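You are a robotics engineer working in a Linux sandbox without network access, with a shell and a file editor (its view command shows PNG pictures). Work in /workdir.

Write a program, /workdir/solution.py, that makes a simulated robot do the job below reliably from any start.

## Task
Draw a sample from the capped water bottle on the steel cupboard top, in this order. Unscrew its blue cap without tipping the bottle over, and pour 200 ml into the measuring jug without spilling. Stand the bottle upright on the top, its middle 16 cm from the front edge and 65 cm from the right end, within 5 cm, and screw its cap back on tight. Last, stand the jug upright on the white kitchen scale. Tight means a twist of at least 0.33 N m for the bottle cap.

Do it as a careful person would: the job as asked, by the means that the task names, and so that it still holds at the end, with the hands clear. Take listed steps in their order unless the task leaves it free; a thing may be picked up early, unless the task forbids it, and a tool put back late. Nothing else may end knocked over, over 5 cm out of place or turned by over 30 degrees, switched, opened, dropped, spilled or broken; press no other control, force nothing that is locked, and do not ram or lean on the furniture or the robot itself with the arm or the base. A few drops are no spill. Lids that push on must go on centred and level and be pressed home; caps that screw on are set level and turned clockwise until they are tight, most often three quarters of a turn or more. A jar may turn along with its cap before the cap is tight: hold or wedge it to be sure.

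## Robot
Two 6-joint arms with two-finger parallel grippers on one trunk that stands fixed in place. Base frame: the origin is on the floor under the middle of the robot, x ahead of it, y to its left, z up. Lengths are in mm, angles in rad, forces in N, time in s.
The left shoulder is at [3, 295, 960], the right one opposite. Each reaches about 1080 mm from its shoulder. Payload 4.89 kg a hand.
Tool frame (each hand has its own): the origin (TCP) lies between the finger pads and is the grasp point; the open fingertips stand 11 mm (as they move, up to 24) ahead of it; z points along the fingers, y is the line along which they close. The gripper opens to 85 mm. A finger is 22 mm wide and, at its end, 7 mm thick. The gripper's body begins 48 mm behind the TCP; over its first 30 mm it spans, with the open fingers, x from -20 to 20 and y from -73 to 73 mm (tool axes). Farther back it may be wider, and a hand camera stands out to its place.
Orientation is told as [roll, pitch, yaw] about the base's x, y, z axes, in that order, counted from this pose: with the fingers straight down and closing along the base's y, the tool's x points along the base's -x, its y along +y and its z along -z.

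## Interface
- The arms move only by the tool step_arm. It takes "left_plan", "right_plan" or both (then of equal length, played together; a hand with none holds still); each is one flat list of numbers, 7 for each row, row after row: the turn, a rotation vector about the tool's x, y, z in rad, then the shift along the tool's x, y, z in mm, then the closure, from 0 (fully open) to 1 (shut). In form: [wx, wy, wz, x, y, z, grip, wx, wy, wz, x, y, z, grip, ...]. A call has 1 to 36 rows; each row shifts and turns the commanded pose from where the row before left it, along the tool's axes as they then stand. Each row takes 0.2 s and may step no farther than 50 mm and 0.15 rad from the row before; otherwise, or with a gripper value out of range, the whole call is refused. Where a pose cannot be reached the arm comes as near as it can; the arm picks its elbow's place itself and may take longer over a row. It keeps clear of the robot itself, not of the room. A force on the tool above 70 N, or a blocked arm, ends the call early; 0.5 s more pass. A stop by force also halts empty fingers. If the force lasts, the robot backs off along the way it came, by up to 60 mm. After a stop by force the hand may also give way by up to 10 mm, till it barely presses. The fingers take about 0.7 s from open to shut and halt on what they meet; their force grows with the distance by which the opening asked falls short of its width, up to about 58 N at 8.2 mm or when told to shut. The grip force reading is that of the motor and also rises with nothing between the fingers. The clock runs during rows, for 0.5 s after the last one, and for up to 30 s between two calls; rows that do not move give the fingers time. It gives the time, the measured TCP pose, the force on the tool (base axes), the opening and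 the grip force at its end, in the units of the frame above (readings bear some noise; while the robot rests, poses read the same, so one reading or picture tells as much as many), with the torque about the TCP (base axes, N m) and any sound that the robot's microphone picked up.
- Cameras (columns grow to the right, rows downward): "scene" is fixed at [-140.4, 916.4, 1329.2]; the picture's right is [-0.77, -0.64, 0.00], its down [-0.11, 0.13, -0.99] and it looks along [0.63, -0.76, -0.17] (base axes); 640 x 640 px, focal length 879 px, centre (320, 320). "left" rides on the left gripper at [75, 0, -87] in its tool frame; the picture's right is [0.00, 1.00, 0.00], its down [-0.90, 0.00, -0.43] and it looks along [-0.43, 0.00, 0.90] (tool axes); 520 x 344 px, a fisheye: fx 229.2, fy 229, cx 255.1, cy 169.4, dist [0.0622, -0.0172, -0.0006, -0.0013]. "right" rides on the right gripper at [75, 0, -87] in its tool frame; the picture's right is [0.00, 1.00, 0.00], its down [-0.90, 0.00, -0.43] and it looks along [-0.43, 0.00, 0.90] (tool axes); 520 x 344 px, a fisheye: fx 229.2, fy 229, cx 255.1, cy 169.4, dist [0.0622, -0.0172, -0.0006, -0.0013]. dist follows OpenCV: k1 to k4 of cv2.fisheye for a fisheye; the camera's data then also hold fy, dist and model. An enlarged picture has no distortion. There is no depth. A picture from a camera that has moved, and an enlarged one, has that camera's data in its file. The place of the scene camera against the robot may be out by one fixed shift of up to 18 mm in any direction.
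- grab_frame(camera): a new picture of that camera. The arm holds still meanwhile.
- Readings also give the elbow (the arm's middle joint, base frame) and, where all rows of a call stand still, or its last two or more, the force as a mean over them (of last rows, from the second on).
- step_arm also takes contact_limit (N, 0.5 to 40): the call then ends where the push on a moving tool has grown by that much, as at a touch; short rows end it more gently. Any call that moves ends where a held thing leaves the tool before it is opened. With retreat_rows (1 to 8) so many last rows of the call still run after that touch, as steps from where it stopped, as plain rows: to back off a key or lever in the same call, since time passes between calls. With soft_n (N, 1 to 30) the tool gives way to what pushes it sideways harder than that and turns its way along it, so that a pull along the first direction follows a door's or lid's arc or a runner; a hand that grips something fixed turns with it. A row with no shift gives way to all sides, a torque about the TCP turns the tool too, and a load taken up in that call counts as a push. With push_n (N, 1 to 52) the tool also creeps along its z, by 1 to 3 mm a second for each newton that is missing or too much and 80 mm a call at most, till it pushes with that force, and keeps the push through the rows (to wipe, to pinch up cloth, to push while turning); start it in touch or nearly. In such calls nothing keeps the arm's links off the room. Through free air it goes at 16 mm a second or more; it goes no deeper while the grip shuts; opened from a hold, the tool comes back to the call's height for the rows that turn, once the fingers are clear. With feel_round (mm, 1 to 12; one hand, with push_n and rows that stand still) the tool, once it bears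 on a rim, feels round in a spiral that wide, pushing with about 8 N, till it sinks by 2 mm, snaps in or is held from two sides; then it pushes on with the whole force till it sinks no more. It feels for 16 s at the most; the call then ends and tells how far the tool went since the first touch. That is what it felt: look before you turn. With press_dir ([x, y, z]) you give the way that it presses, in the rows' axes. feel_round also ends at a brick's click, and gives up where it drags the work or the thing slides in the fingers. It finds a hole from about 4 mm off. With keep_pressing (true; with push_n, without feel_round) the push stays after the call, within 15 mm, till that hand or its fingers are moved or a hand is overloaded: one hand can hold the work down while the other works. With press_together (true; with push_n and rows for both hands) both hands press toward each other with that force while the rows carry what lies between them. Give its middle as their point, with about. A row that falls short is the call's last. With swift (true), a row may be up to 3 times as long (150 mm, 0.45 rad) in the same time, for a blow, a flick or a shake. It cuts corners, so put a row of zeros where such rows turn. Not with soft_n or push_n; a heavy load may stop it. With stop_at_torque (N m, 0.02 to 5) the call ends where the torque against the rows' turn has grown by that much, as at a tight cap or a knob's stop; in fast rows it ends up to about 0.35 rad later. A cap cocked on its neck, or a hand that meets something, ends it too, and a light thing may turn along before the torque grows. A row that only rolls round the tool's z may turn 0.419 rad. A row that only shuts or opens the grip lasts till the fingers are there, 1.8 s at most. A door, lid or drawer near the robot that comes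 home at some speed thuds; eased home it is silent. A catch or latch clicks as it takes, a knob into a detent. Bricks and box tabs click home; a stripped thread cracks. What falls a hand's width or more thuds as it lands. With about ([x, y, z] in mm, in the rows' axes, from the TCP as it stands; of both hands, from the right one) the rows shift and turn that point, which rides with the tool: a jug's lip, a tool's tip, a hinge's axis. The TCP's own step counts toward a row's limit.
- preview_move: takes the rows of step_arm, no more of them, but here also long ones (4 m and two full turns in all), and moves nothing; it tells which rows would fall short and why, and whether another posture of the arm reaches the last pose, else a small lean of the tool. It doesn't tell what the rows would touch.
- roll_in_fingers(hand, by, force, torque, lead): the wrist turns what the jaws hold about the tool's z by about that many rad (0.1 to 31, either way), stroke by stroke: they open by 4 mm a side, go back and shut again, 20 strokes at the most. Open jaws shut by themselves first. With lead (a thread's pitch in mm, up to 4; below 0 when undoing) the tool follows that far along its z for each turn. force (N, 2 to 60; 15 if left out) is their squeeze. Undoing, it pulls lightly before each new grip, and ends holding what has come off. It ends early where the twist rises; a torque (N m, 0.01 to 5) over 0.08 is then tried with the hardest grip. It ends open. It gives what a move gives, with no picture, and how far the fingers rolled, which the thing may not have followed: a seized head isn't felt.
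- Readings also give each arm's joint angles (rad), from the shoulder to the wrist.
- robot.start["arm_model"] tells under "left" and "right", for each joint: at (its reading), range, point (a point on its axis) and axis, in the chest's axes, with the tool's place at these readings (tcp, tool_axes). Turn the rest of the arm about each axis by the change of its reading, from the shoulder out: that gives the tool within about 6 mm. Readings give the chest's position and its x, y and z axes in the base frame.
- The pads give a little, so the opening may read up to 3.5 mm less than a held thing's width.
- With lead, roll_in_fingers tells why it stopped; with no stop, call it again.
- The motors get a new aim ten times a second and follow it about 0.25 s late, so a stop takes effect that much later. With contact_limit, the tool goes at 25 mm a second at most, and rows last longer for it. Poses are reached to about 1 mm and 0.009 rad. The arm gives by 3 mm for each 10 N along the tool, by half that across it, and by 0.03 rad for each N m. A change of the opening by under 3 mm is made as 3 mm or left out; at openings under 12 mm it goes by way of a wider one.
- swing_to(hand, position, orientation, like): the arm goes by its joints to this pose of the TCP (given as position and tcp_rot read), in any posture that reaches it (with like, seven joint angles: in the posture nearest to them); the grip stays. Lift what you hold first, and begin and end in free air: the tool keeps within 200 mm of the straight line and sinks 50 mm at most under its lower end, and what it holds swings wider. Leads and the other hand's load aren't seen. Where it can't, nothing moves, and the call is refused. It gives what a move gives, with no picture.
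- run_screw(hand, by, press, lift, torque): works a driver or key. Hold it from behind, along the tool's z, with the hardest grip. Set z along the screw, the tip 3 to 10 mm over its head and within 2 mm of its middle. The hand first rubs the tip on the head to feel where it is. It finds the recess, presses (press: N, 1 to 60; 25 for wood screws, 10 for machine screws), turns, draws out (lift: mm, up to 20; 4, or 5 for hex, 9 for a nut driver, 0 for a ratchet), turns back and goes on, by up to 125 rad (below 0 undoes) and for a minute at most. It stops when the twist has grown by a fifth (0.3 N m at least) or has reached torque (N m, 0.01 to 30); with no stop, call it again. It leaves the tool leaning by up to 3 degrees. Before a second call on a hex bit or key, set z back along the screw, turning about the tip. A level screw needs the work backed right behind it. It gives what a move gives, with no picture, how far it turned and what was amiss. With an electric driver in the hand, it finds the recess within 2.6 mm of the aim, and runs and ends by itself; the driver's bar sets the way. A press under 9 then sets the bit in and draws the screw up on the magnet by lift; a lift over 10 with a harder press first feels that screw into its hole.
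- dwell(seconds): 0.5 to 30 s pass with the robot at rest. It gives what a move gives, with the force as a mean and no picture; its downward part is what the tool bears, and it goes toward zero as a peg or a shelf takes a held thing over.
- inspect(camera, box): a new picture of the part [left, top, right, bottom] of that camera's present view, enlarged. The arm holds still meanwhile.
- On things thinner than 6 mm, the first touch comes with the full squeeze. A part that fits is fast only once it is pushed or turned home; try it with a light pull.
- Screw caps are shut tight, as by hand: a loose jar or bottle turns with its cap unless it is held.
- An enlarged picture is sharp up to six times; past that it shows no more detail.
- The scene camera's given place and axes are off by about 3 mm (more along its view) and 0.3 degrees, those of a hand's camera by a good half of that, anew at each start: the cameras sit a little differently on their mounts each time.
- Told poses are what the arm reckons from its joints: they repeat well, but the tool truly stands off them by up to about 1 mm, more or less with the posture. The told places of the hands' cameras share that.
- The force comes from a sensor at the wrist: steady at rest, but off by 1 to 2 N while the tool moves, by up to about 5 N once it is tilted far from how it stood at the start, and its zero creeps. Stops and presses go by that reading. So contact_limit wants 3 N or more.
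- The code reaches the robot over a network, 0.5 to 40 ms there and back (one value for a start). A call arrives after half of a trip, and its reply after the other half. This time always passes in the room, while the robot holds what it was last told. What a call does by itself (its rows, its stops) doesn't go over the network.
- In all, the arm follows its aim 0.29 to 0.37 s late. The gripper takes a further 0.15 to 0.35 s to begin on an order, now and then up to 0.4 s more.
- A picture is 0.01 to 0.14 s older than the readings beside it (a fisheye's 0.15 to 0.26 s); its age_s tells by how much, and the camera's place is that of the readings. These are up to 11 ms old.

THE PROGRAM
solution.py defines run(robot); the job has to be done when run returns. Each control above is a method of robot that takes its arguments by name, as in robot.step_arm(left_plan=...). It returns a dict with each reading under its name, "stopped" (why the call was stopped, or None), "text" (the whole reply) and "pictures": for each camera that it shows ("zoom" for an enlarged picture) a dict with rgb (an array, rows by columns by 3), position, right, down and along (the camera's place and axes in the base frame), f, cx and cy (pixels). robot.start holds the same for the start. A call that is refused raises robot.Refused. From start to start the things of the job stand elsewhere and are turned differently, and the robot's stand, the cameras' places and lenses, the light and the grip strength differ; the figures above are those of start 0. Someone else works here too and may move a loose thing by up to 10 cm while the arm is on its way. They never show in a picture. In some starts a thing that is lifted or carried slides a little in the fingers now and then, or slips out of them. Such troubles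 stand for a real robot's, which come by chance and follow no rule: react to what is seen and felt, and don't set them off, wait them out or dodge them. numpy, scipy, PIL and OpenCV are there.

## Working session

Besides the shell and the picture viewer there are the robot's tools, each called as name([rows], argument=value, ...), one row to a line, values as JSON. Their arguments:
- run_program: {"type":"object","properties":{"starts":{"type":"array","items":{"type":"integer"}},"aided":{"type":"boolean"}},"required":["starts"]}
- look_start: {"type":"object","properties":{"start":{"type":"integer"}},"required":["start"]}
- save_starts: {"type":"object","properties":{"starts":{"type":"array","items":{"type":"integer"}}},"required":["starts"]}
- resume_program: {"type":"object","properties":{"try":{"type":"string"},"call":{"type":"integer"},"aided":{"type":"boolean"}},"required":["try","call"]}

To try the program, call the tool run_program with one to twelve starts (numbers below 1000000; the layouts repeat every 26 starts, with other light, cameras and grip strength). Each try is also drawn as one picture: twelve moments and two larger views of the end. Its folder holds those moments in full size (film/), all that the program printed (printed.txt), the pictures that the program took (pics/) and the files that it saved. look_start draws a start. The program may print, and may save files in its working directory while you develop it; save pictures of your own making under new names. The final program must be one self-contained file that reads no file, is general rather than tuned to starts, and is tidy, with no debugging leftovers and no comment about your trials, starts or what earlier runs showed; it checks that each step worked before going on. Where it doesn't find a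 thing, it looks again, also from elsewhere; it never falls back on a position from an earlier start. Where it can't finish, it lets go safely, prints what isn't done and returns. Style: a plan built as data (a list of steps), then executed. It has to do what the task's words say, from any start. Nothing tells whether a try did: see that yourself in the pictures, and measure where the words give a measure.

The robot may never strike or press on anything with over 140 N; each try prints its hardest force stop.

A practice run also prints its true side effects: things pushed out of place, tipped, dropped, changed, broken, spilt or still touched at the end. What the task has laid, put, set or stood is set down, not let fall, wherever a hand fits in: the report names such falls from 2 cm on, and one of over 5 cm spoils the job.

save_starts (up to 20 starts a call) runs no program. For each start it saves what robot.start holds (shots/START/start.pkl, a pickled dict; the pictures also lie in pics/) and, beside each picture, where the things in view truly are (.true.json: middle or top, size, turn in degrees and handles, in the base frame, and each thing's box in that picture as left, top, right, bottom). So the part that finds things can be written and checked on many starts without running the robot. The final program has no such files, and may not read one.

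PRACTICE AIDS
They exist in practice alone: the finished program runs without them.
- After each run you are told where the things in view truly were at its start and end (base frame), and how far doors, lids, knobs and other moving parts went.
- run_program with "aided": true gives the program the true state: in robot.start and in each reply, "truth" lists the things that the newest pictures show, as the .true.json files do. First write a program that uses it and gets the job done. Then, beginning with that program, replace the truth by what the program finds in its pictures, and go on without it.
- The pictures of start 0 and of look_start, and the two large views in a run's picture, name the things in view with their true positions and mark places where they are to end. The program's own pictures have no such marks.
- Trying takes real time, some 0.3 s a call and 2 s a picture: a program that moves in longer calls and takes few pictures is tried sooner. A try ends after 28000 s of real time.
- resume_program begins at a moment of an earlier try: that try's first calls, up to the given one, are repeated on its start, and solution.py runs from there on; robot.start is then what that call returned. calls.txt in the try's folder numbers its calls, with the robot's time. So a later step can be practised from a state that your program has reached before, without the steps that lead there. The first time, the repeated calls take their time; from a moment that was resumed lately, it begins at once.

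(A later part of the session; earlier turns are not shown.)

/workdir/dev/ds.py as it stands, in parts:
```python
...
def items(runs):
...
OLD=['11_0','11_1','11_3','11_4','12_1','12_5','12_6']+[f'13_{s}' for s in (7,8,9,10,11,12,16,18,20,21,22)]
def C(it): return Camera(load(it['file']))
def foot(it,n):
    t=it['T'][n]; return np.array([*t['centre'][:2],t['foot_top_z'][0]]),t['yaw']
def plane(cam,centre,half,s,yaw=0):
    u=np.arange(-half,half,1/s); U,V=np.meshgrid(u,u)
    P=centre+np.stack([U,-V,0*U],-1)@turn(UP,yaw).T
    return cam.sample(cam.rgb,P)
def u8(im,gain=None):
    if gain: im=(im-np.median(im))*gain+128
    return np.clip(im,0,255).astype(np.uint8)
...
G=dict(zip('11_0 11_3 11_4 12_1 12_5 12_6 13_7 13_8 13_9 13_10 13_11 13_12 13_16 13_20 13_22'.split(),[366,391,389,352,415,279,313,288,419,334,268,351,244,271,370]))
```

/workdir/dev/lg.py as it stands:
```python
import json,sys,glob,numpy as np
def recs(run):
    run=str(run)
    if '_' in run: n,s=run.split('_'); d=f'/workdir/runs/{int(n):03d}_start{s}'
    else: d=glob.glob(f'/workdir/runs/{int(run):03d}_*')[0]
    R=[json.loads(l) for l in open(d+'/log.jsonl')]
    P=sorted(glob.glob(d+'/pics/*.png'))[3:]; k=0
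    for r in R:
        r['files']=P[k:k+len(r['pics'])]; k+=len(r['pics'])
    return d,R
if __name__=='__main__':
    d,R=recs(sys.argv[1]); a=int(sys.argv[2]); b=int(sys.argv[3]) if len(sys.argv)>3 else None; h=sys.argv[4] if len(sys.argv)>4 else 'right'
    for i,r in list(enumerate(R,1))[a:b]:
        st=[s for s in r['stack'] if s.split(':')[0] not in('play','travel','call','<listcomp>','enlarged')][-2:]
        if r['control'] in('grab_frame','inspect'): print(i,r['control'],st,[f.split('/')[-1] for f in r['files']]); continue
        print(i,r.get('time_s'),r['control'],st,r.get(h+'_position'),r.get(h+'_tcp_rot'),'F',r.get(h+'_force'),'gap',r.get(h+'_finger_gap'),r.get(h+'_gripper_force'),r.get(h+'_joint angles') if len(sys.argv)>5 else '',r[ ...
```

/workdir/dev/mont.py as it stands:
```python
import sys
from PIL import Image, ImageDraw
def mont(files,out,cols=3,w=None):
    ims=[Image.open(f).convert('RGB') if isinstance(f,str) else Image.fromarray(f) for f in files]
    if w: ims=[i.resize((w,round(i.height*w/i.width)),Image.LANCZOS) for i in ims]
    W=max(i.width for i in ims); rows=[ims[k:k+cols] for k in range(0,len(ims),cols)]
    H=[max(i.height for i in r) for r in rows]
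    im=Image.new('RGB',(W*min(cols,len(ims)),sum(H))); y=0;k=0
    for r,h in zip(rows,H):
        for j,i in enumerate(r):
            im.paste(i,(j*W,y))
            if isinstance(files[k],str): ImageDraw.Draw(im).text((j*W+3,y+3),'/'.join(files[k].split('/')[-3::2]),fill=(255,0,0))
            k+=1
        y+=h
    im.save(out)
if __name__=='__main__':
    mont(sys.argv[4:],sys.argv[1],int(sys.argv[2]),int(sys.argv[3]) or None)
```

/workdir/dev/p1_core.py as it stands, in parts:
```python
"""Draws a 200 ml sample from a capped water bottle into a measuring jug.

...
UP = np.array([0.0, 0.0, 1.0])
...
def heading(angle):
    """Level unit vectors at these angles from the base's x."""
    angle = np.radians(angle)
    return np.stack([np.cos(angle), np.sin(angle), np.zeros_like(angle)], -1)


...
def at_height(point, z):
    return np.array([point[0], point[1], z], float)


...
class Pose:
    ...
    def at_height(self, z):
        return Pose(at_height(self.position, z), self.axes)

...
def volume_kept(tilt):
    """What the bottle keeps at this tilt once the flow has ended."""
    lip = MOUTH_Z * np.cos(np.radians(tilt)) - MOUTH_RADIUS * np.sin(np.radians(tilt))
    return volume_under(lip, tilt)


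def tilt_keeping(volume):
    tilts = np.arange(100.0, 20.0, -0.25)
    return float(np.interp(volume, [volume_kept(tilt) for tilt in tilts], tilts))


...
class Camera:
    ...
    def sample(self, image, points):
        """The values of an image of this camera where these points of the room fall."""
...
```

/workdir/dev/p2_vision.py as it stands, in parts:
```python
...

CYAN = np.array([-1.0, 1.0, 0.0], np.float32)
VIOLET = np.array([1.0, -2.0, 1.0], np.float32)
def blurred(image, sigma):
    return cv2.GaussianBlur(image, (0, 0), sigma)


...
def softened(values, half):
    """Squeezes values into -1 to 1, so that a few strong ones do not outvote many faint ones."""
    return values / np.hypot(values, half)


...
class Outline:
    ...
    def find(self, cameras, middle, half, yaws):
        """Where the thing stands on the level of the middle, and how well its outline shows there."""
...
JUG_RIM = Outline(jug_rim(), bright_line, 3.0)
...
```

View /tmp/a.png

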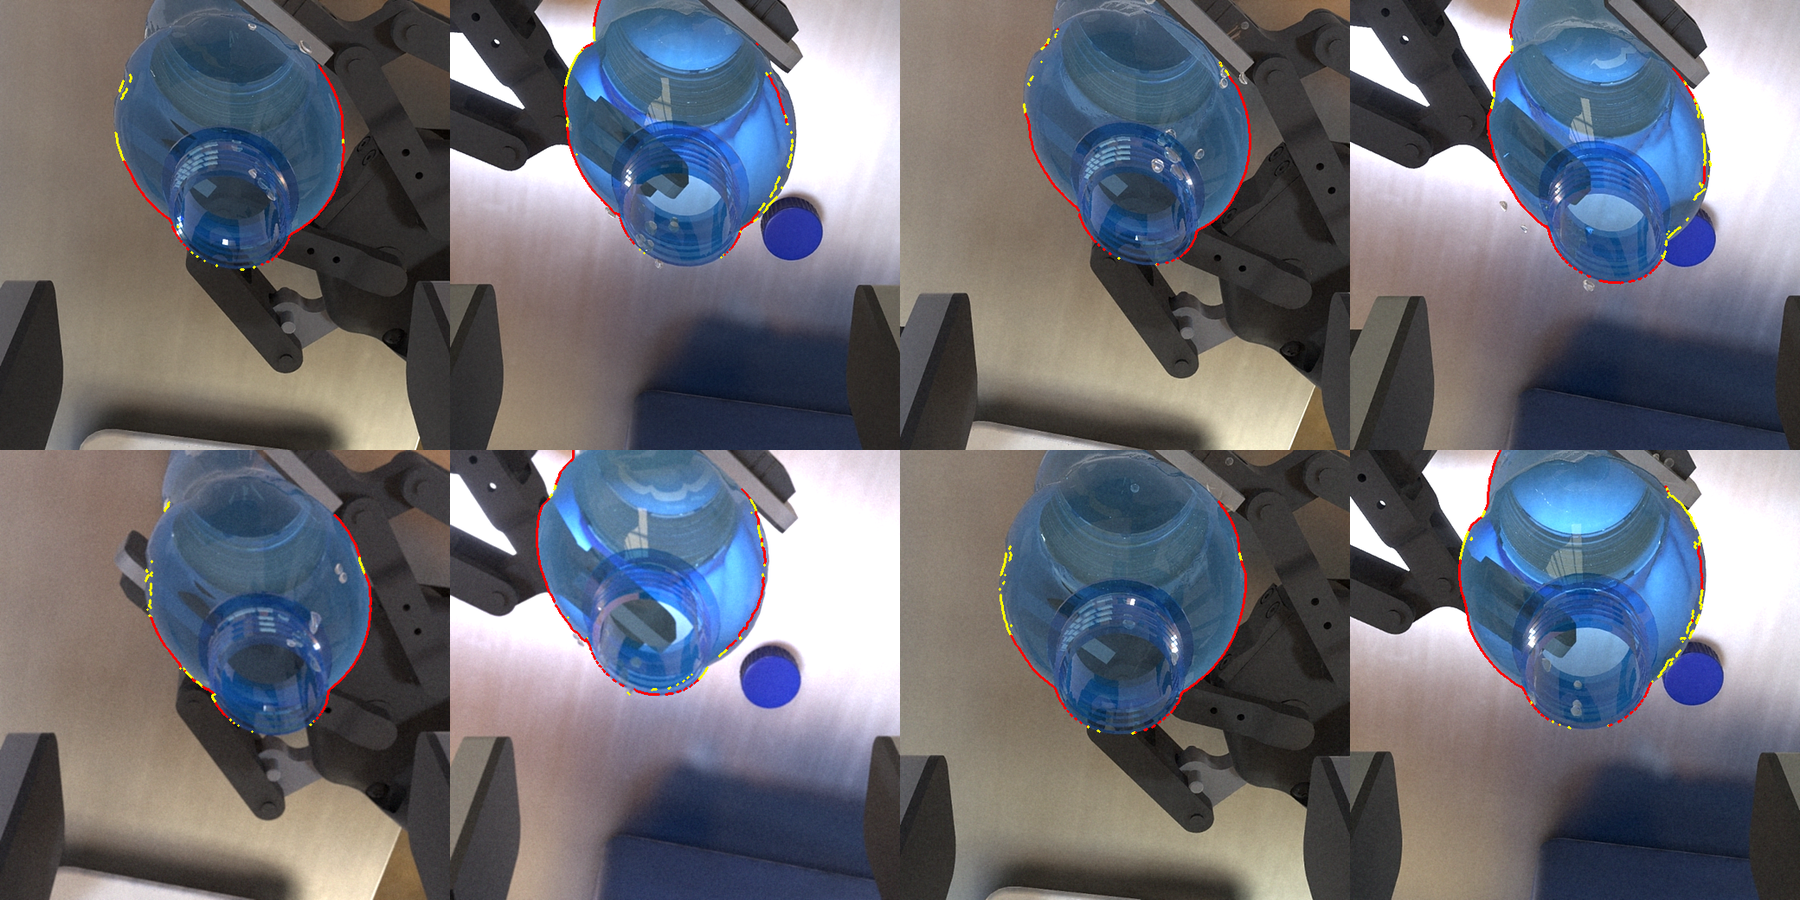

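```bash
cd /workdir/dev; cat > t14.py <<'E'
from ds import *
D=items(list(G)); ims=[]; rows=[]
def strength(c,jug,levels,r0,r1,d=1.2):
    ang=np.arange(0,360,3.); img=np.log(blurred(c.rgb.mean(2),1.0)+10)
    r=r0+(r1-r0)*levels/145
    P=lambda dr: jug.foot+(r[:,None,None]+dr)*heading(ang)+levels[:,None,None]*UP
    return softened(c.sample(img,P(d))-c.sample(img,P(-d)),.04).mean(1)
for it in D:
    if it['name'] in('stand_bottle/look_at_jug',) :
        c=C(it); f,y=foot(it,'measuring jug'); j,q=JUG_RIM.find([c],at_height(f,900),40,range(0,360,10))
        L=np.arange(2,60,.25); cs=[(L,np.maximum(strength(c,j,L,r0,57.),0)) for r0 in (45,46,47,48)]
        print(it['run'],G[it['run']],[(L[s.argmax()],s.max().round(2)) for _,s in cs]); rows.append([G[it['run']],*[L[s.argmax()] for _,s in cs]])
        lv=L[cs[1][1].argmax()]; im=u8(plane(c,j.foot+UP*lv,70,2.5),3).copy(); ims.append(im)
rows=np.array(rows)
for k in range(1,5):
    p=np.polyfit(rows[:,k],rows[:,0],1); print(p,(np.polyval(p,rows[:,k])-rows[:,0]).round(0))
mont(ims,'/tmp/a.png',5)
E
python t14.py | sed 's/np.float64//g;s/np.float32//g'
```

```text
11_0 366 [((34.75), (0.37)), ((32.25), (0.54)), ((32.0), (0.71)), ((32.0), (0.72))]
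11_3 391 [((31.0), (0.3)), ((36.75), (0.39)), ((36.0), (0.61)), ((35.75), (0.67))]
11_4 389 [((39.0), (0.35)), ((36.5), (0.48)), ((36.25), (0.63)), ((36.25), (0.6))]
12_1 352 [((33.5), (0.33)), ((31.25), (0.52)), ((30.5), (0.7)), ((30.75), (0.73))]
12_5 415 [((41.0), (0.24)), ((39.0), (0.3)), ((38.25), (0.55)), ((38.25), (0.65))]
12_6 279 [((23.75), (0.42)), ((23.25), (0.43)), ((20.75), (0.72)), ((20.5), (0.79))]
13_7 313 [((29.5), (0.44)), ((26.25), (0.6)), ((26.25), (0.81)), ((26.0), (0.8))]
13_8 288 [((25.75), (0.1)), ((18.25), (0.14)), ((22.0), (0.38)), ((21.75), (0.53))]
13_9 419 [((36.5), (0.35)), ((38.75), (0.52)), ((38.5), (0.57)), ((39.25), (0.55))]
13_10 334 [((31.5), (0.37)), ((28.5), (0.52)), ((28.75), (0.68)), ((28.75), (0.66))]
13_11 268 [((23.25), (0.42)), ((20.25), (0.54)), ((20.25), (0.74)), ((20.0), (0.7))]
13_12 351 [((25.25), (0.4)), ((31.0), (0.52)), ((31.0), (0.74)), ((31.25), (0.78))]
13_16 244 [((20.25), (0.37)), ((17.5), (0.56)), ((17.25), (0.72)), ((17.0), (0.64))]
13_20 271 [((22.25), (0.42)), ((21.5), (0.72)), ((21.5), (0.78)), ((21.5), (0.69))]
13_22 370 [((36.5), (0.31)), ((34.5), (0.36)), ((33.25), (0.59)), ((33.0), (0.66))]
[  7.80264791 100.63656737] [  6. -48.  16.  10.   6.   7.  18.  14. -34.  12.  14. -53.  15.   3.
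  15.]
[  7.43761179 120.72800443] [ -5.   3.   3.   1.  -4.  15.   3. -32. -10.  -1.   3.   0.   7.  10.
   7.]
[  7.95112161 107.40932704] [-4.  3.  7. -2. -3. -7.  3. -6. -5.  2.  0.  3.  1.  7.  2.]
[  7.78415263 112.48307079] [-4. -0.  6. -0. -5. -7.  2. -6. -1.  2.  0.  5.  1.  9. -1.]
```

View /tmp/a.png

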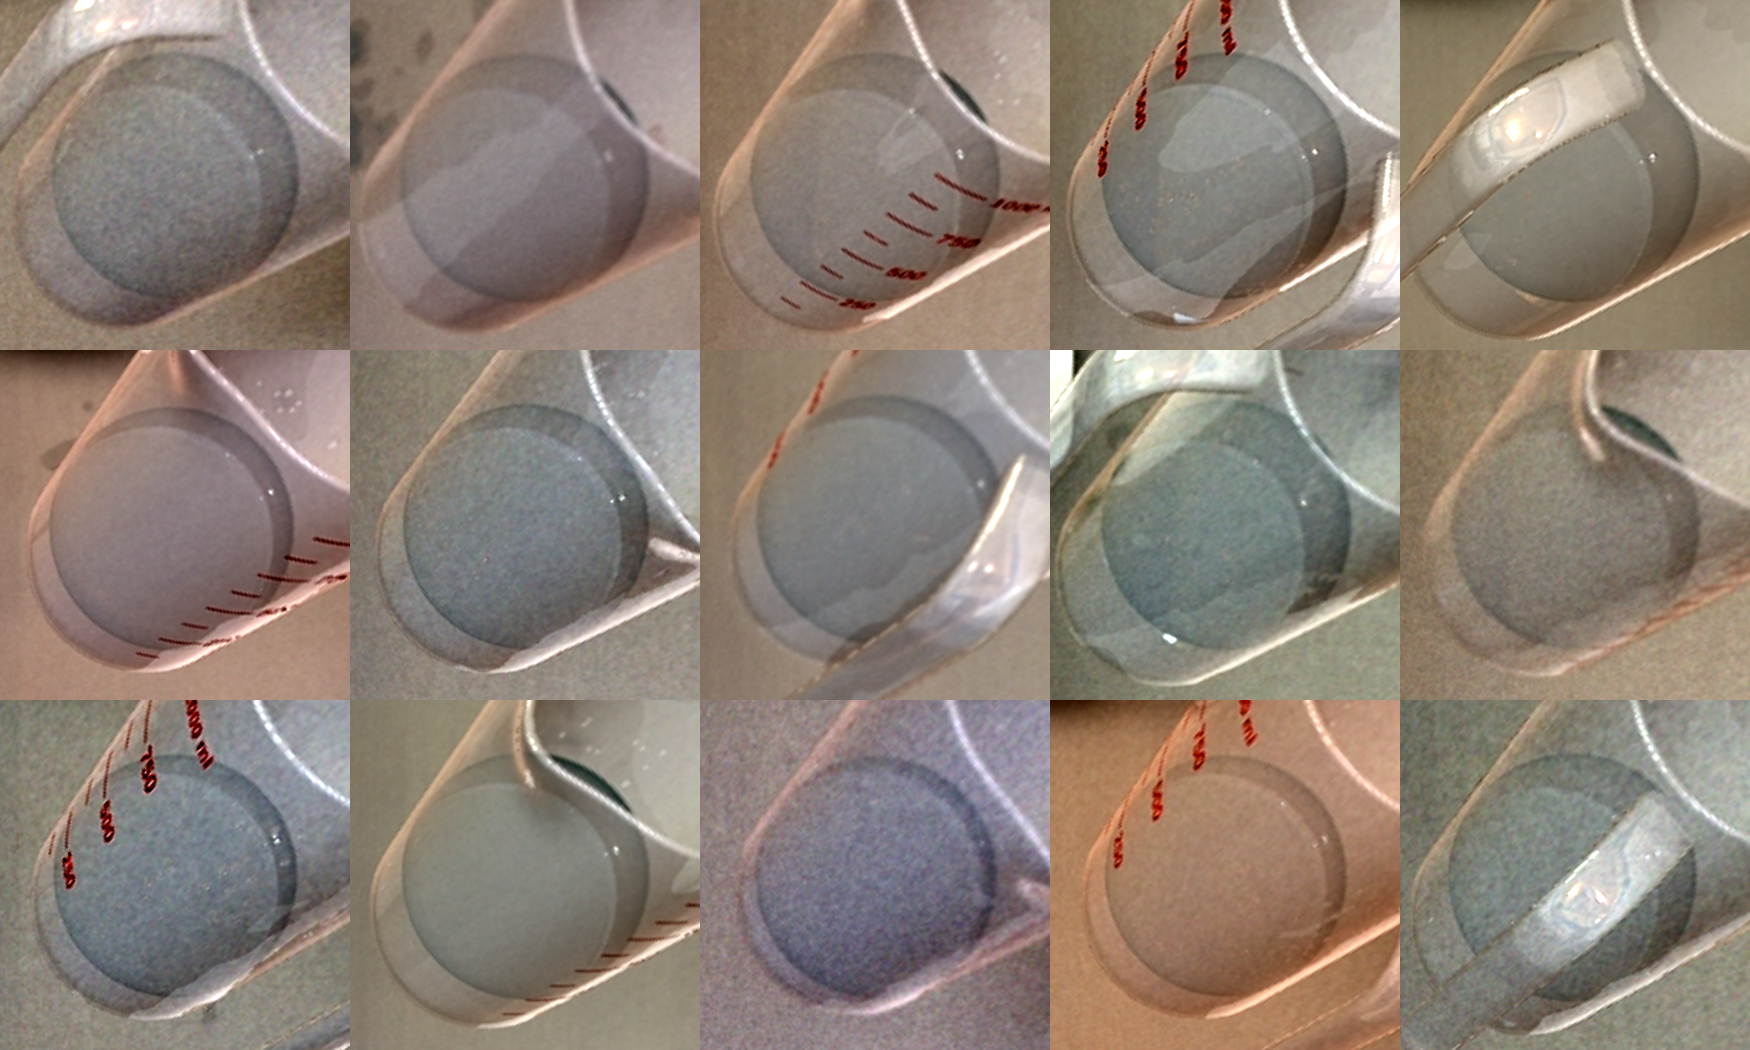

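```bash
cd /workdir/dev; python - <<'E'
from ds import *
print([(v,round(tilt_keeping(v),1)) for v in (560,545,530,500,450,400,350,303,250,200,160,130)], volume_kept(85.55))
for run in OLD:
    d,R=recs(run); out=[]; last=None
    for i,r in enumerate(R,1):
        if r.get('left_finger_gap') is None: continue
        fn=[s.split(':')[0] for s in r['stack']]
        cr='CRACK' if any('crack' in e for e in r['extra']) else ''
        if r['control']=='roll_in_fingers' or cr:
            out.append(f"{fn[0][:7]} {last} -> {(r['left_finger_gap'],r['left_gripper_force'])} {cr}")
        last=(r['left_finger_gap'],r['left_gripper_force'])
    print(run,' | '.join(out))
E
```

```text
[(560, 52.6), (545, 61.2), (530, 66.5), (500, 73.3), (450, 78.1), (400, 80.7), (350, 82.7), (303, 84.4), (250, 86.3), (200, 88.1), (160, 89.6), (130, 90.8)] 271.6257447409961
11_0 unscrew (48.4, 32.8) -> (47.7, 32.5)  | screw_c (48.0, 28.2) -> (49.6, 36.7) 
11_1 unscrew (48.5, 35.6) -> (48.1, 32.9) 
11_3 unscrew (49.2, 42.8) -> (48.0, 36.3)  | screw_c (46.8, 33.9) -> (45.6, 26.2) 
11_4 unscrew (49.2, 37.8) -> (48.5, 34.0)  | screw_c (48.5, 34.3) -> (48.0, 34.7) 
12_1 unscrew (48.5, 35.4) -> (48.1, 33.1)  | screw_c (47.7, 30.0) -> (47.4, 29.4) 
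12_5 unscrew (49.1, 33.8) -> (49.1, 33.0)  | screw_c (48.9, 33.5) -> (47.6, 28.8) 
12_6 unscrew (48.0, 26.2) -> (48.0, 25.4)  | screw_c (47.7, 26.3) -> (48.0, 27.3) 
13_7 unscrew (48.5, 26.6) -> (47.6, 22.7)  | screw_c (47.6, 25.5) -> (47.9, 27.8) 
13_8 unscrew (49.1, 33.9) -> (49.1, 32.5)  | screw_c (48.4, 30.8) -> (47.6, 26.3) 
13_9 unscrew (48.4, 56.2) -> (46.4, 28.5)  | screw_c (46.4, 26.6) -> (46.9, 29.7) 
13_10 unscrew (48.9, 31.0) -> (48.1, 27.0)  | screw_c (50.8, 48.3) -> (48.1, 29.7) 
13_11 unscrew (48.8, 58.3) -> (46.5, 29.6) CRACK | screw_c (46.5, 29.4) -> (45.2, 24.6) 
13_12 unscrew (49.3, 36.4) -> (47.6, 33.6)  | screw_c (47.6, 31.2) -> (47.6, 32.7) 
13_16 unscrew (48.3, 26.5) -> (48.1, 24.9)  | screw_c (47.6, 26.1) -> (48.8, 29.6) 
13_18 unscrew (47.9, 34.4) -> (47.5, 32.4) 
13_20 unscrew (48.8, 29.1) -> (48.0, 28.9)  | screw_c (48.0, 28.7) -> (48.0, 28.3) 
13_21 unscrew (48.3, 35.8) -> (47.1, 28.5) 
13_22 unscrew (47.1, 31.4) -> (47.1, 31.9)  | screw_c (54.5, 53.7) -> (47.1, 30.8) 
```

```bash
cd /workdir/dev; ls -la; cat p1_core.py
```

```text
total 228
drwxr-xr-x 2 agent agent  4096 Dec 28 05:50 .
drwxr-xr-x 7 agent agent  4096 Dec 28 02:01 ..
-rw-r--r-- 1 agent agent   744 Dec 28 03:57 aid.py
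-rw-r--r-- 1 agent agent  2902 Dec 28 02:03 base.py
-rw-r--r-- 1 agent agent  1377 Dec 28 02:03 cam.py
-rw-r--r-- 1 agent agent  2793 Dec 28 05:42 ds.py
-rw-r--r-- 1 agent agent  1421 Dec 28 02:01 e1.py
-rw-r--r-- 1 agent agent  1217 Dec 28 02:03 e2.py
-rw-r--r-- 1 agent agent  1611 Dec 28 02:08 e3.py
-rw-r--r-- 1 agent agent  2024 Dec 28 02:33 e4.py
-rw-r--r-- 1 agent agent  2179 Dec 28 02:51 e5.py
-rw-r--r-- 1 agent agent   325 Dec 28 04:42 exp.py
-rw-r--r-- 1 agent agent  1452 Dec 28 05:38 fit_jug.py
-rw-r--r-- 1 agent agent   525 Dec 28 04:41 grips.py
-rw-r--r-- 1 agent agent  2091 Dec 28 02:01 kin.py
-rw-r--r-- 1 agent agent  1077 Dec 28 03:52 lg.py
-rw-r--r-- 1 agent agent   940 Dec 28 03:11 log.py
-rw-r--r-- 1 agent agent   829 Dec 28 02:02 mont.py
-rw-r--r-- 1 agent agent 16643 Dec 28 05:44 p1_core.py
-rw-r--r-- 1 agent agent 12837 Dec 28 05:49 p2_vision.py
-rw-r--r-- 1 agent agent 20262 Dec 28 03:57 p3_steps.py
-rw-r--r-- 1 agent agent 17017 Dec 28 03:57 p3_steps_v1.py
-rw-r--r-- 1 agent agent  1492 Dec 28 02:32 reach.py
-rw-r--r-- 1 agent agent  1524 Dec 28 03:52 slip.py
-rw-r--r-- 1 agent agent   837 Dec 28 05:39 t1.py
-rw-r--r-- 1 agent agent   598 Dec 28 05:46 t10.py
-rw-r--r-- 1 agent agent   922 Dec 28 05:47 t11.py
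-rw-r--r-- 1 agent agent  1385 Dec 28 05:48 t12.py
-rw-r--r-- 1 agent agent  1769 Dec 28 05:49 t13.py
-rw-r--r-- 1 agent agent  1017 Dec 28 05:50 t14.py
-rw-r--r-- 1 agent agent  1037 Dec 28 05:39 t2.py
-rw-r--r-- 1 agent agent  1076 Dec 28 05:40 t3.py
-rw-r--r-- 1 agent agent  1595 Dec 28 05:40 t4.py
-rw-r--r-- 1 agent agent   551 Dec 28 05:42 t5.py
-rw-r--r-- 1 agent agent  1515 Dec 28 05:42 t6.py
-rw-r--r-- 1 agent agent   786 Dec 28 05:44 t7.py
-rw-r--r-- 1 agent agent   990 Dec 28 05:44 t8.py
-rw-r--r-- 1 agent agent   607 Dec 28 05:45 t9.py
-rw-r--r-- 1 agent agent   597 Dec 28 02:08 vol.py
-rw-r--r-- 1 agent agent   691 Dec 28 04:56 x1.py
-rw-r--r-- 1 agent agent   306 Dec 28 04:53 x2.py
-rw-r--r-- 1 agent agent   862 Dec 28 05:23 x3.py
"""Draws a 200 ml sample from a capped water bottle into a measuring jug.

The left hand holds and pours the bottle and carries the jug; the right hand
works the cap and does most of the looking. Lengths are in mm, volumes in ml,
angles in degrees unless a name or a comment says otherwise.
"""
import itertools
import warnings
from dataclasses import dataclass

import cv2
import numpy as np
from scipy import ndimage, optimize
from scipy.spatial.transform import Rotation

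# ---------------------------------------------------------------- the task

SAMPLE_ML = 200
PLACE_FROM_FRONT = 160
PLACE_FROM_RIGHT = 650
PLACE_TOLERANCE = 50
TIGHT_NM = 0.33

# ------------------------------------------------------ shapes of the things

TOP_Z = 900.0
TOP_DEPTH = 600.0
BOTTLE_PROFILE = np.array([  # height, outer radius
    (0, 24), (3, 28), (7, 31), (12, 31.5), (98, 31.5), (130, 26.3), (138, 26.3), (172, 31.8), (180, 31.6),
    (186, 30.2), (192, 28), (198, 24.9), (204, 20.2), (212, 12.4), (234, 12.6)])
BOTTLE_WALL = 0.5
WAIST_Z = 138.0
MOUTH_Z = 234.0
MOUTH_RADIUS = 11.0
CAP_TOP_Z = 237.0
CAP_RADIUS = 15.4
CAP_HEIGHT = 14.0
CAP_LEAD = 3.0
JUG_HEIGHT = 145.0
JUG_RIM_RADIUS = 58.3
JUG_FOOT_RADIUS = 48.0
SCALE_HEIGHT = 18.0

# ------------------------------------------------------------------ geometry

UP = np.array([0.0, 0.0, 1.0])
AHEAD = np.array([1.0, 0.0, 0.0])
FINGERS_DOWN = np.diag([-1.0, 1.0, -1.0])


class Trouble(Exception):
    """A step could not be done, or its check failed."""


class Slipped(Trouble):
    """A held thing has left the fingers."""


def unit(vector):
    return vector / np.linalg.norm(vector, axis=-1, keepdims=True)


def heading(angle):
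    """Level unit vectors at these angles from the base's x."""
    angle = np.radians(angle)
    return np.stack([np.cos(angle), np.sin(angle), np.zeros_like(angle)], -1)


def bearing(vector):
    return float(np.degrees(np.arctan2(vector[1], vector[0])))


def wrapped(angle):
    return (angle + 180) % 360 - 180


def apart(a, b):
    """Distance in plan."""
    return float(np.hypot(a[0] - b[0], a[1] - b[1]))


def at_height(point, z):
    return np.array([point[0], point[1], z], float)


def turn(axis, angle):
    return Rotation.from_rotvec(np.asarray(axis, float) * np.radians(angle)).as_matrix()


def turn_onto(a, b):
    """The least rotation that takes direction a to direction b."""
    return Rotation.align_vectors([b], [a])[0].as_matrix()


def lean(axis):
    """The angle of a unit vector from the vertical."""
    return float(np.degrees(np.arccos(np.clip(axis[2], -1, 1))))


def pointing(yaw, dip=0.0, roll=0.0):
    """Tool axes with the fingers along yaw, dipped under the horizon; at roll 0 the camera is on top."""
    level = heading(yaw)
    axes = np.column_stack([UP, np.cross(level, UP), level])
    return axes @ turn([0, -1, 0], dip) @ turn(UP, roll)


@dataclass(frozen=True)
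class Pose:
    position: np.ndarray
    axes: np.ndarray

    def to_base(self, points):
        return np.asarray(points, float) @ self.axes.T + self.position

    def to_local(self, points):
        return (np.asarray(points, float) - self.position) @ self.axes

    def shifted(self, shift):
        return Pose(self.position + shift, self.axes)

    def raised(self, by):
        return self.shifted(UP * by)

    def at_height(self, z):
        return Pose(at_height(self.position, z), self.axes)

    def backed(self, by):
        return self.shifted(-by * self.axes[:, 2])

    def rolled(self, by):
        return Pose(self.position, self.axes @ turn(UP, by))

    def step_to(self, other):
        """The rotation vector (rad) and the shift that lead to the other pose, in this pose's axes."""
        return Rotation.from_matrix(self.axes.T @ other.axes).as_rotvec(), self.to_local(other.position)

    def toward(self, other, part):
        spin, shift = self.step_to(other)
        return Pose(self.to_base(shift * part), self.axes @ Rotation.from_rotvec(spin * part).as_matrix())


@dataclass(frozen=True)
class Standing:
    """A thing that stands upright: the middle of its foot and its turn."""
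    foot: np.ndarray
    yaw: float = 0.0

    @property
    def pose(self):
        return Pose(self.foot, turn(UP, self.yaw))


# ------------------------------------------------------- reach and clearance

ARM_BASES = {"left": np.array([60.0, 420.0, 960.0]), "right": np.array([60.0, -420.0, 960.0])}
ARM_LENGTH = 817.0
WRIST_BEHIND_TCP = 242.0
WRIST_LINK = 100.0
WRIST_OFFSET = 134.0


def wrist(hand, pose, high):
    """The first wrist joint's place and the reach that is left, with that joint over or under the tool."""
    base = ARM_BASES[hand]
    centre = pose.backed(WRIST_BEHIND_TCP).position
    skew = np.degrees(np.arcsin(min(1.0, WRIST_OFFSET / apart(centre, base))))
    outward = heading(bearing(centre - base) + (skew if hand == "left" else -skew))
    link = unit(np.cross(np.cross(UP, outward), pose.axes[:, 2]))
    joint = centre + WRIST_LINK * (-link if high else link)
    return joint, ARM_LENGTH - np.hypot((joint - base) @ outward, joint[2] - base[2])


def hand_balls(hand, pose, high, gap, fingers=True):
    """Balls (x, y, z, radius) that cover a hand and its wrist."""
    balls = [(0, 0, -72, 30), (0, 0, -105, 42), (0, 0, -145, 42), (0, 0, -185, 42),
             (0, 0, -WRIST_BEHIND_TCP, 60), (82, 0, -101, 26), (-50, 0, -125, 30)]
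    if fingers:
        for side in (-1, 1):
            balls += [(0, side * (gap / 2 + 4), z, 12) for z in (12, -5)]
            balls += [(0, side * (gap / 2 + 14), -32, 20), (0, side * max(gap / 2 + 12, 44), -65, 23)]
    balls = np.array(balls, float)
    balls[:, :3] = pose.to_base(balls[:, :3])
    return np.vstack([balls, [*wrist(hand, pose, high)[0], 62]])


def bottle_radius(height):
    return np.interp(height, *BOTTLE_PROFILE.T)


def bottle_balls(foot, axis):
    heights = np.r_[16:190:16, 222]
    return np.column_stack([foot + heights[:, None] * axis, np.maximum(bottle_radius(heights), 17) + 1])


def bottle_posts(bottle):
    """Upright cylinders (x, y, radius, top) that cover the standing bottle."""
    x, y, z = bottle.foot
    return [(x, y, 32, z + 212), (x, y, 17, z + CAP_TOP_Z)]


def jug_posts(jug):
    """Upright cylinders that cover the jug's body, spout and handle."""
    top = jug.foot[2] + JUG_HEIGHT + 3
    parts = ((0, JUG_RIM_RADIUS + 2), (-60, 16), (66, 14), (80, 14))
    return [(*(jug.foot + out * heading(jug.yaw))[:2], radius, top) for out, radius in parts]


def clearance(balls, posts):
    """The least distance between any ball and any post."""
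    posts = np.array(posts, float)
    aside = np.linalg.norm(balls[:, None, :2] - posts[:, :2], axis=-1) - posts[:, 2]
    above = balls[:, None, 2] - posts[:, 3]
    outside = np.hypot(np.maximum(aside, 0), np.maximum(above, 0))
    inside = np.minimum(np.maximum(aside, above), 0)
    return float((outside + inside - balls[:, None, 3]).min())


# ------------------------------------------------------ water in the bottle

SLICE = 0.5
SLICE_HEIGHTS = np.arange(1 + SLICE / 2, MOUTH_Z, SLICE)
SLICE_RADII = bottle_radius(SLICE_HEIGHTS) - BOTTLE_WALL


def volume_under(level, tilt):
    """The water in the tilted bottle when its surface lies so far above the middle of the foot."""
    tilt = np.radians(max(tilt, 0.01))
    dry = np.clip((SLICE_HEIGHTS * np.cos(tilt) - level) / np.sin(tilt) / SLICE_RADII, -1, 1)
    areas = SLICE_RADII ** 2 * (np.arccos(dry) - dry * np.sqrt(1 - dry ** 2))
    return areas.sum() * SLICE / 1000


def level_of(volume, tilt):
    levels = np.arange(-40.0, 245.0, 1.5)
    return np.interp(volume, [volume_under(level, tilt) for level in levels], levels)


def volume_kept(tilt):
    """What the bottle keeps at this tilt once the flow has ended."""
    lip = MOUTH_Z * np.cos(np.radians(tilt)) - MOUTH_RADIUS * np.sin(np.radians(tilt))
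    return volume_under(lip, tilt)


def tilt_keeping(volume):
    tilts = np.arange(100.0, 20.0, -0.25)
    return float(np.interp(volume, [volume_kept(tilt) for tilt in tilts], tilts))


# ------------------------------------------------------------------ the robot

ROW_SECONDS = 0.2
MAX_ROWS = 36
FULL_GAP = 85.0


class Camera:
    """A picture with the geometry of the camera that took it."""

    def __init__(self, picture):
        self.rgb = np.asarray(picture["rgb"], np.float32)
        axes = np.column_stack([picture["right"], picture["down"], picture["along"]])
        self.pose = Pose(np.asarray(picture["position"], float), axes)
        self.focal = np.array([picture["f"], picture.get("fy", picture["f"])])
        self.centre = np.array([picture["cx"], picture["cy"]])
        self.fisheye = picture.get("dist")

    def fisheye_radius(self, angle):
        return angle * np.polyval([*self.fisheye[::-1], 1], angle ** 2)

    def pixels_of_local(self, local):
        if self.fisheye is None:
            scale = 1 / np.maximum(local[..., 2], 1e-3)
        else:
            radius = np.hypot(local[..., 0], local[..., 1]) + 1e-9
            scale = self.fisheye_radius(np.minimum(np.arctan2(radius, local[..., 2]), 1.6)) / radius
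        return self.centre + self.focal * local[..., :2] * scale[..., None]

    def pixels(self, points):
        return self.pixels_of_local(self.pose.to_local(points))

    def rays(self, pixels):
        """The unit directions in which these pixels look."""
        flat = (pixels - self.centre) / self.focal
        if self.fisheye is not None:
            radius = np.linalg.norm(flat, axis=-1, keepdims=True) + 1e-9
            angles = np.linspace(0, 1.5, 600)
            flat = flat / radius * np.tan(np.interp(radius, self.fisheye_radius(angles), angles))
        return unit(np.concatenate([flat, np.ones_like(flat[..., :1])], -1)) @ self.pose.axes.T

    def sees(self, points, margin=2):
        pixels = self.pixels(points)
        return ((pixels >= margin) & (pixels <= np.array(self.rgb.shape[1::-1]) - margin)).all(-1)

    def sample(self, image, points):
        """The values of an image of this camera where these points of the room fall."""
        pixels = np.clip(self.pixels(points) - 0.5, -9, 9999).astype(np.float32)
        flat = pixels.reshape(-1, 2)
        grid = np.pad(flat, ((0, -len(flat) % 1024), (0, 0))).reshape(-1, 1024, 2)
        values = cv2.remap(image, grid, None, cv2.INTER_LINEAR, borderMode=cv2.BORDER_REPLICATE)
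        return values.reshape(-1, *image.shape[2:])[:len(flat)].reshape(pixels.shape[:-1] + image.shape[2:])


class Link:
    """Passes calls to the robot and keeps its newest readings."""

    def __init__(self, robot):
        self.robot = robot
        self.readings = dict(robot.start)

    def call(self, control, **arguments):
        try:
            reply = getattr(self.robot, control)(**arguments)
        except self.robot.Refused as refusal:
            raise Trouble(f"{control} was refused: {refusal}") from None
        self.readings.update(reply)
        return reply

    def picture(self, camera):
        return Camera(self.call("grab_frame", camera=camera)["pictures"][camera])

    def enlarged(self, camera, lens, local_target, radius):
        """An enlarged picture of a ball whose middle is given in the camera's axes."""
        middle = lens.pixels_of_local(local_target)
        half = max(lens.focal[0] * np.arctan2(radius, np.linalg.norm(local_target)), 30)
        size = np.array(lens.rgb.shape[1::-1])
        half = min(half, size.min() / 2)
        middle = np.clip(middle, half, size - half)
        box = [int(value) for value in (*(middle - half), *(middle + half))]
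        return Camera(self.call("inspect", camera=camera, box=box)["pictures"]["zoom"])


class Arm:
    def __init__(self, link, name):
        self.link = link
        self.name = name
        self.closure = max(0.0, 1 - self.gap / FULL_GAP)
        self.aim = self.pose
        self.lens = Camera(link.readings["pictures"][name])
        self.mount = Pose(self.pose.to_local(self.lens.pose.position), self.pose.axes.T @ self.lens.pose.axes)

    def reading(self, name):
        return self.link.readings[f"{self.name}_{name}"]

    @property
    def pose(self):
        axes = Rotation.from_euler("xyz", self.reading("tcp_rot")).as_matrix() @ FINGERS_DOWN
        return Pose(np.array(self.reading("position"), float), axes)

    @property
    def gap(self):
        return self.reading("finger_gap")

    def play(self, rows, **options):
        """Runs rows of turn and shift; returns why they were stopped, or None."""
        plan = [float(value) for row in rows for value in (*row, self.closure)]
        stopped = self.link.call("step_arm", **{f"{self.name}_plan": plan}, **options)["stopped"]
        if stopped and "left the tool" in stopped:
            raise Slipped(f"what the {self.name} hand held has slipped out")
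        return stopped

    def set_jaws(self, gap):
        self.closure = 1 - gap / FULL_GAP
        self.play([np.zeros(6)])

    def travel(self, *waypoints, speed=150.0, spin=26.0, **options):
        """Goes through the waypoints, easing in and out; returns why it was stopped, or None."""
        distance, angle = self.miss(self.aim)
        poses = [self.aim.toward(self.pose, 0.3 if distance < 2.5 and angle < 1 else 1.0), *waypoints]
        steps = [a.step_to(b) for a, b in itertools.pairwise(poses)]
        times = np.cumsum([0] + [max(np.degrees(np.linalg.norm(rotation)) / spin,
                                     np.linalg.norm(shift) / speed, 1e-3) for rotation, shift in steps])

        def pose_at(time):
            leg = min(np.searchsorted(times, time, "right"), len(steps)) - 1
            return poses[leg].toward(poses[leg + 1], (time - times[leg]) / (times[leg + 1] - times[leg]))

        calls = int(np.ceil(times[-1] / (ROW_SECONDS * MAX_ROWS)))
        part = np.linspace(0, 1, int(np.ceil(times[-1] / calls / ROW_SECONDS)) + 1)
        for call in range(calls):
            path = [pose_at(time) for time in (call + part ** 2 * (3 - 2 * part)) * times[-1] / calls]
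            stopped = self.play([np.concatenate(a.step_to(b)) for a, b in itertools.pairwise(path)], **options)
            if stopped:
                self.aim = self.pose
                return stopped
        self.aim = waypoints[-1]
        return None

    def miss(self, target):
        rotation, shift = self.pose.step_to(target)
        return np.linalg.norm(shift), np.degrees(np.linalg.norm(rotation))

    def move(self, *waypoints, exact=False, **pace):
        """Goes through the waypoints and checks that the last one is reached."""
        stopped = self.travel(*waypoints, **pace)
        for _ in range(3):
            distance, angle = self.miss(waypoints[-1])
            if stopped or (distance < 1.0 and angle < 0.4) or (not exact and distance < 4 and angle < 1.5):
                break
            stopped = self.travel(waypoints[-1], **pace)
        distance, angle = self.miss(waypoints[-1])
        if stopped or distance > 8 or angle > 3:
            raise Trouble(f"the {self.name} hand did not get to its aim: {stopped or f'{distance:.0f} mm short'}")

    def feel(self, target, force, speed=12.0):
        """Creeps toward the target; tells whether it touched something on the way."""
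        return self.travel(target, speed=speed, contact_limit=force) is not None

    def swing(self, target, joints):
        with warnings.catch_warnings():
            warnings.simplefilter("ignore")
            angles = Rotation.from_matrix(target.axes @ FINGERS_DOWN).as_euler("xyz")
        self.link.call("swing_to", hand=self.name, position=target.position.tolist(),
                       orientation=angles.tolist(), like=list(joints))
        self.move(target)

    def load(self, seconds=1.0):
        """The downward force on the hand, as a mean at rest."""
        return -self.link.call("dwell", seconds=seconds)[f"{self.name}_mean force"][2]

    def picture(self):
        return self.link.picture(self.name)

    def close_up(self, target, radius):
        return self.link.enlarged(self.name, self.lens, self.mount.to_local(self.pose.to_local(target)), radius)

    def viewing(self, eye, target):
        """The pose within reach that puts the camera nearest to eye, with the target in view above the fingers."""
        eye = np.array(eye, float)
        while True:
            sight = target - eye
            axes = pointing(bearing(sight), lean(unit(sight)) - 90 + 11, 180)
            pose = Pose(eye - axes @ self.mount.position, axes)
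            if wrist(self.name, pose, False)[1] > 20:
                return pose
            eye += 10 * unit(at_height(ARM_BASES[self.name], 1250) - eye)
```

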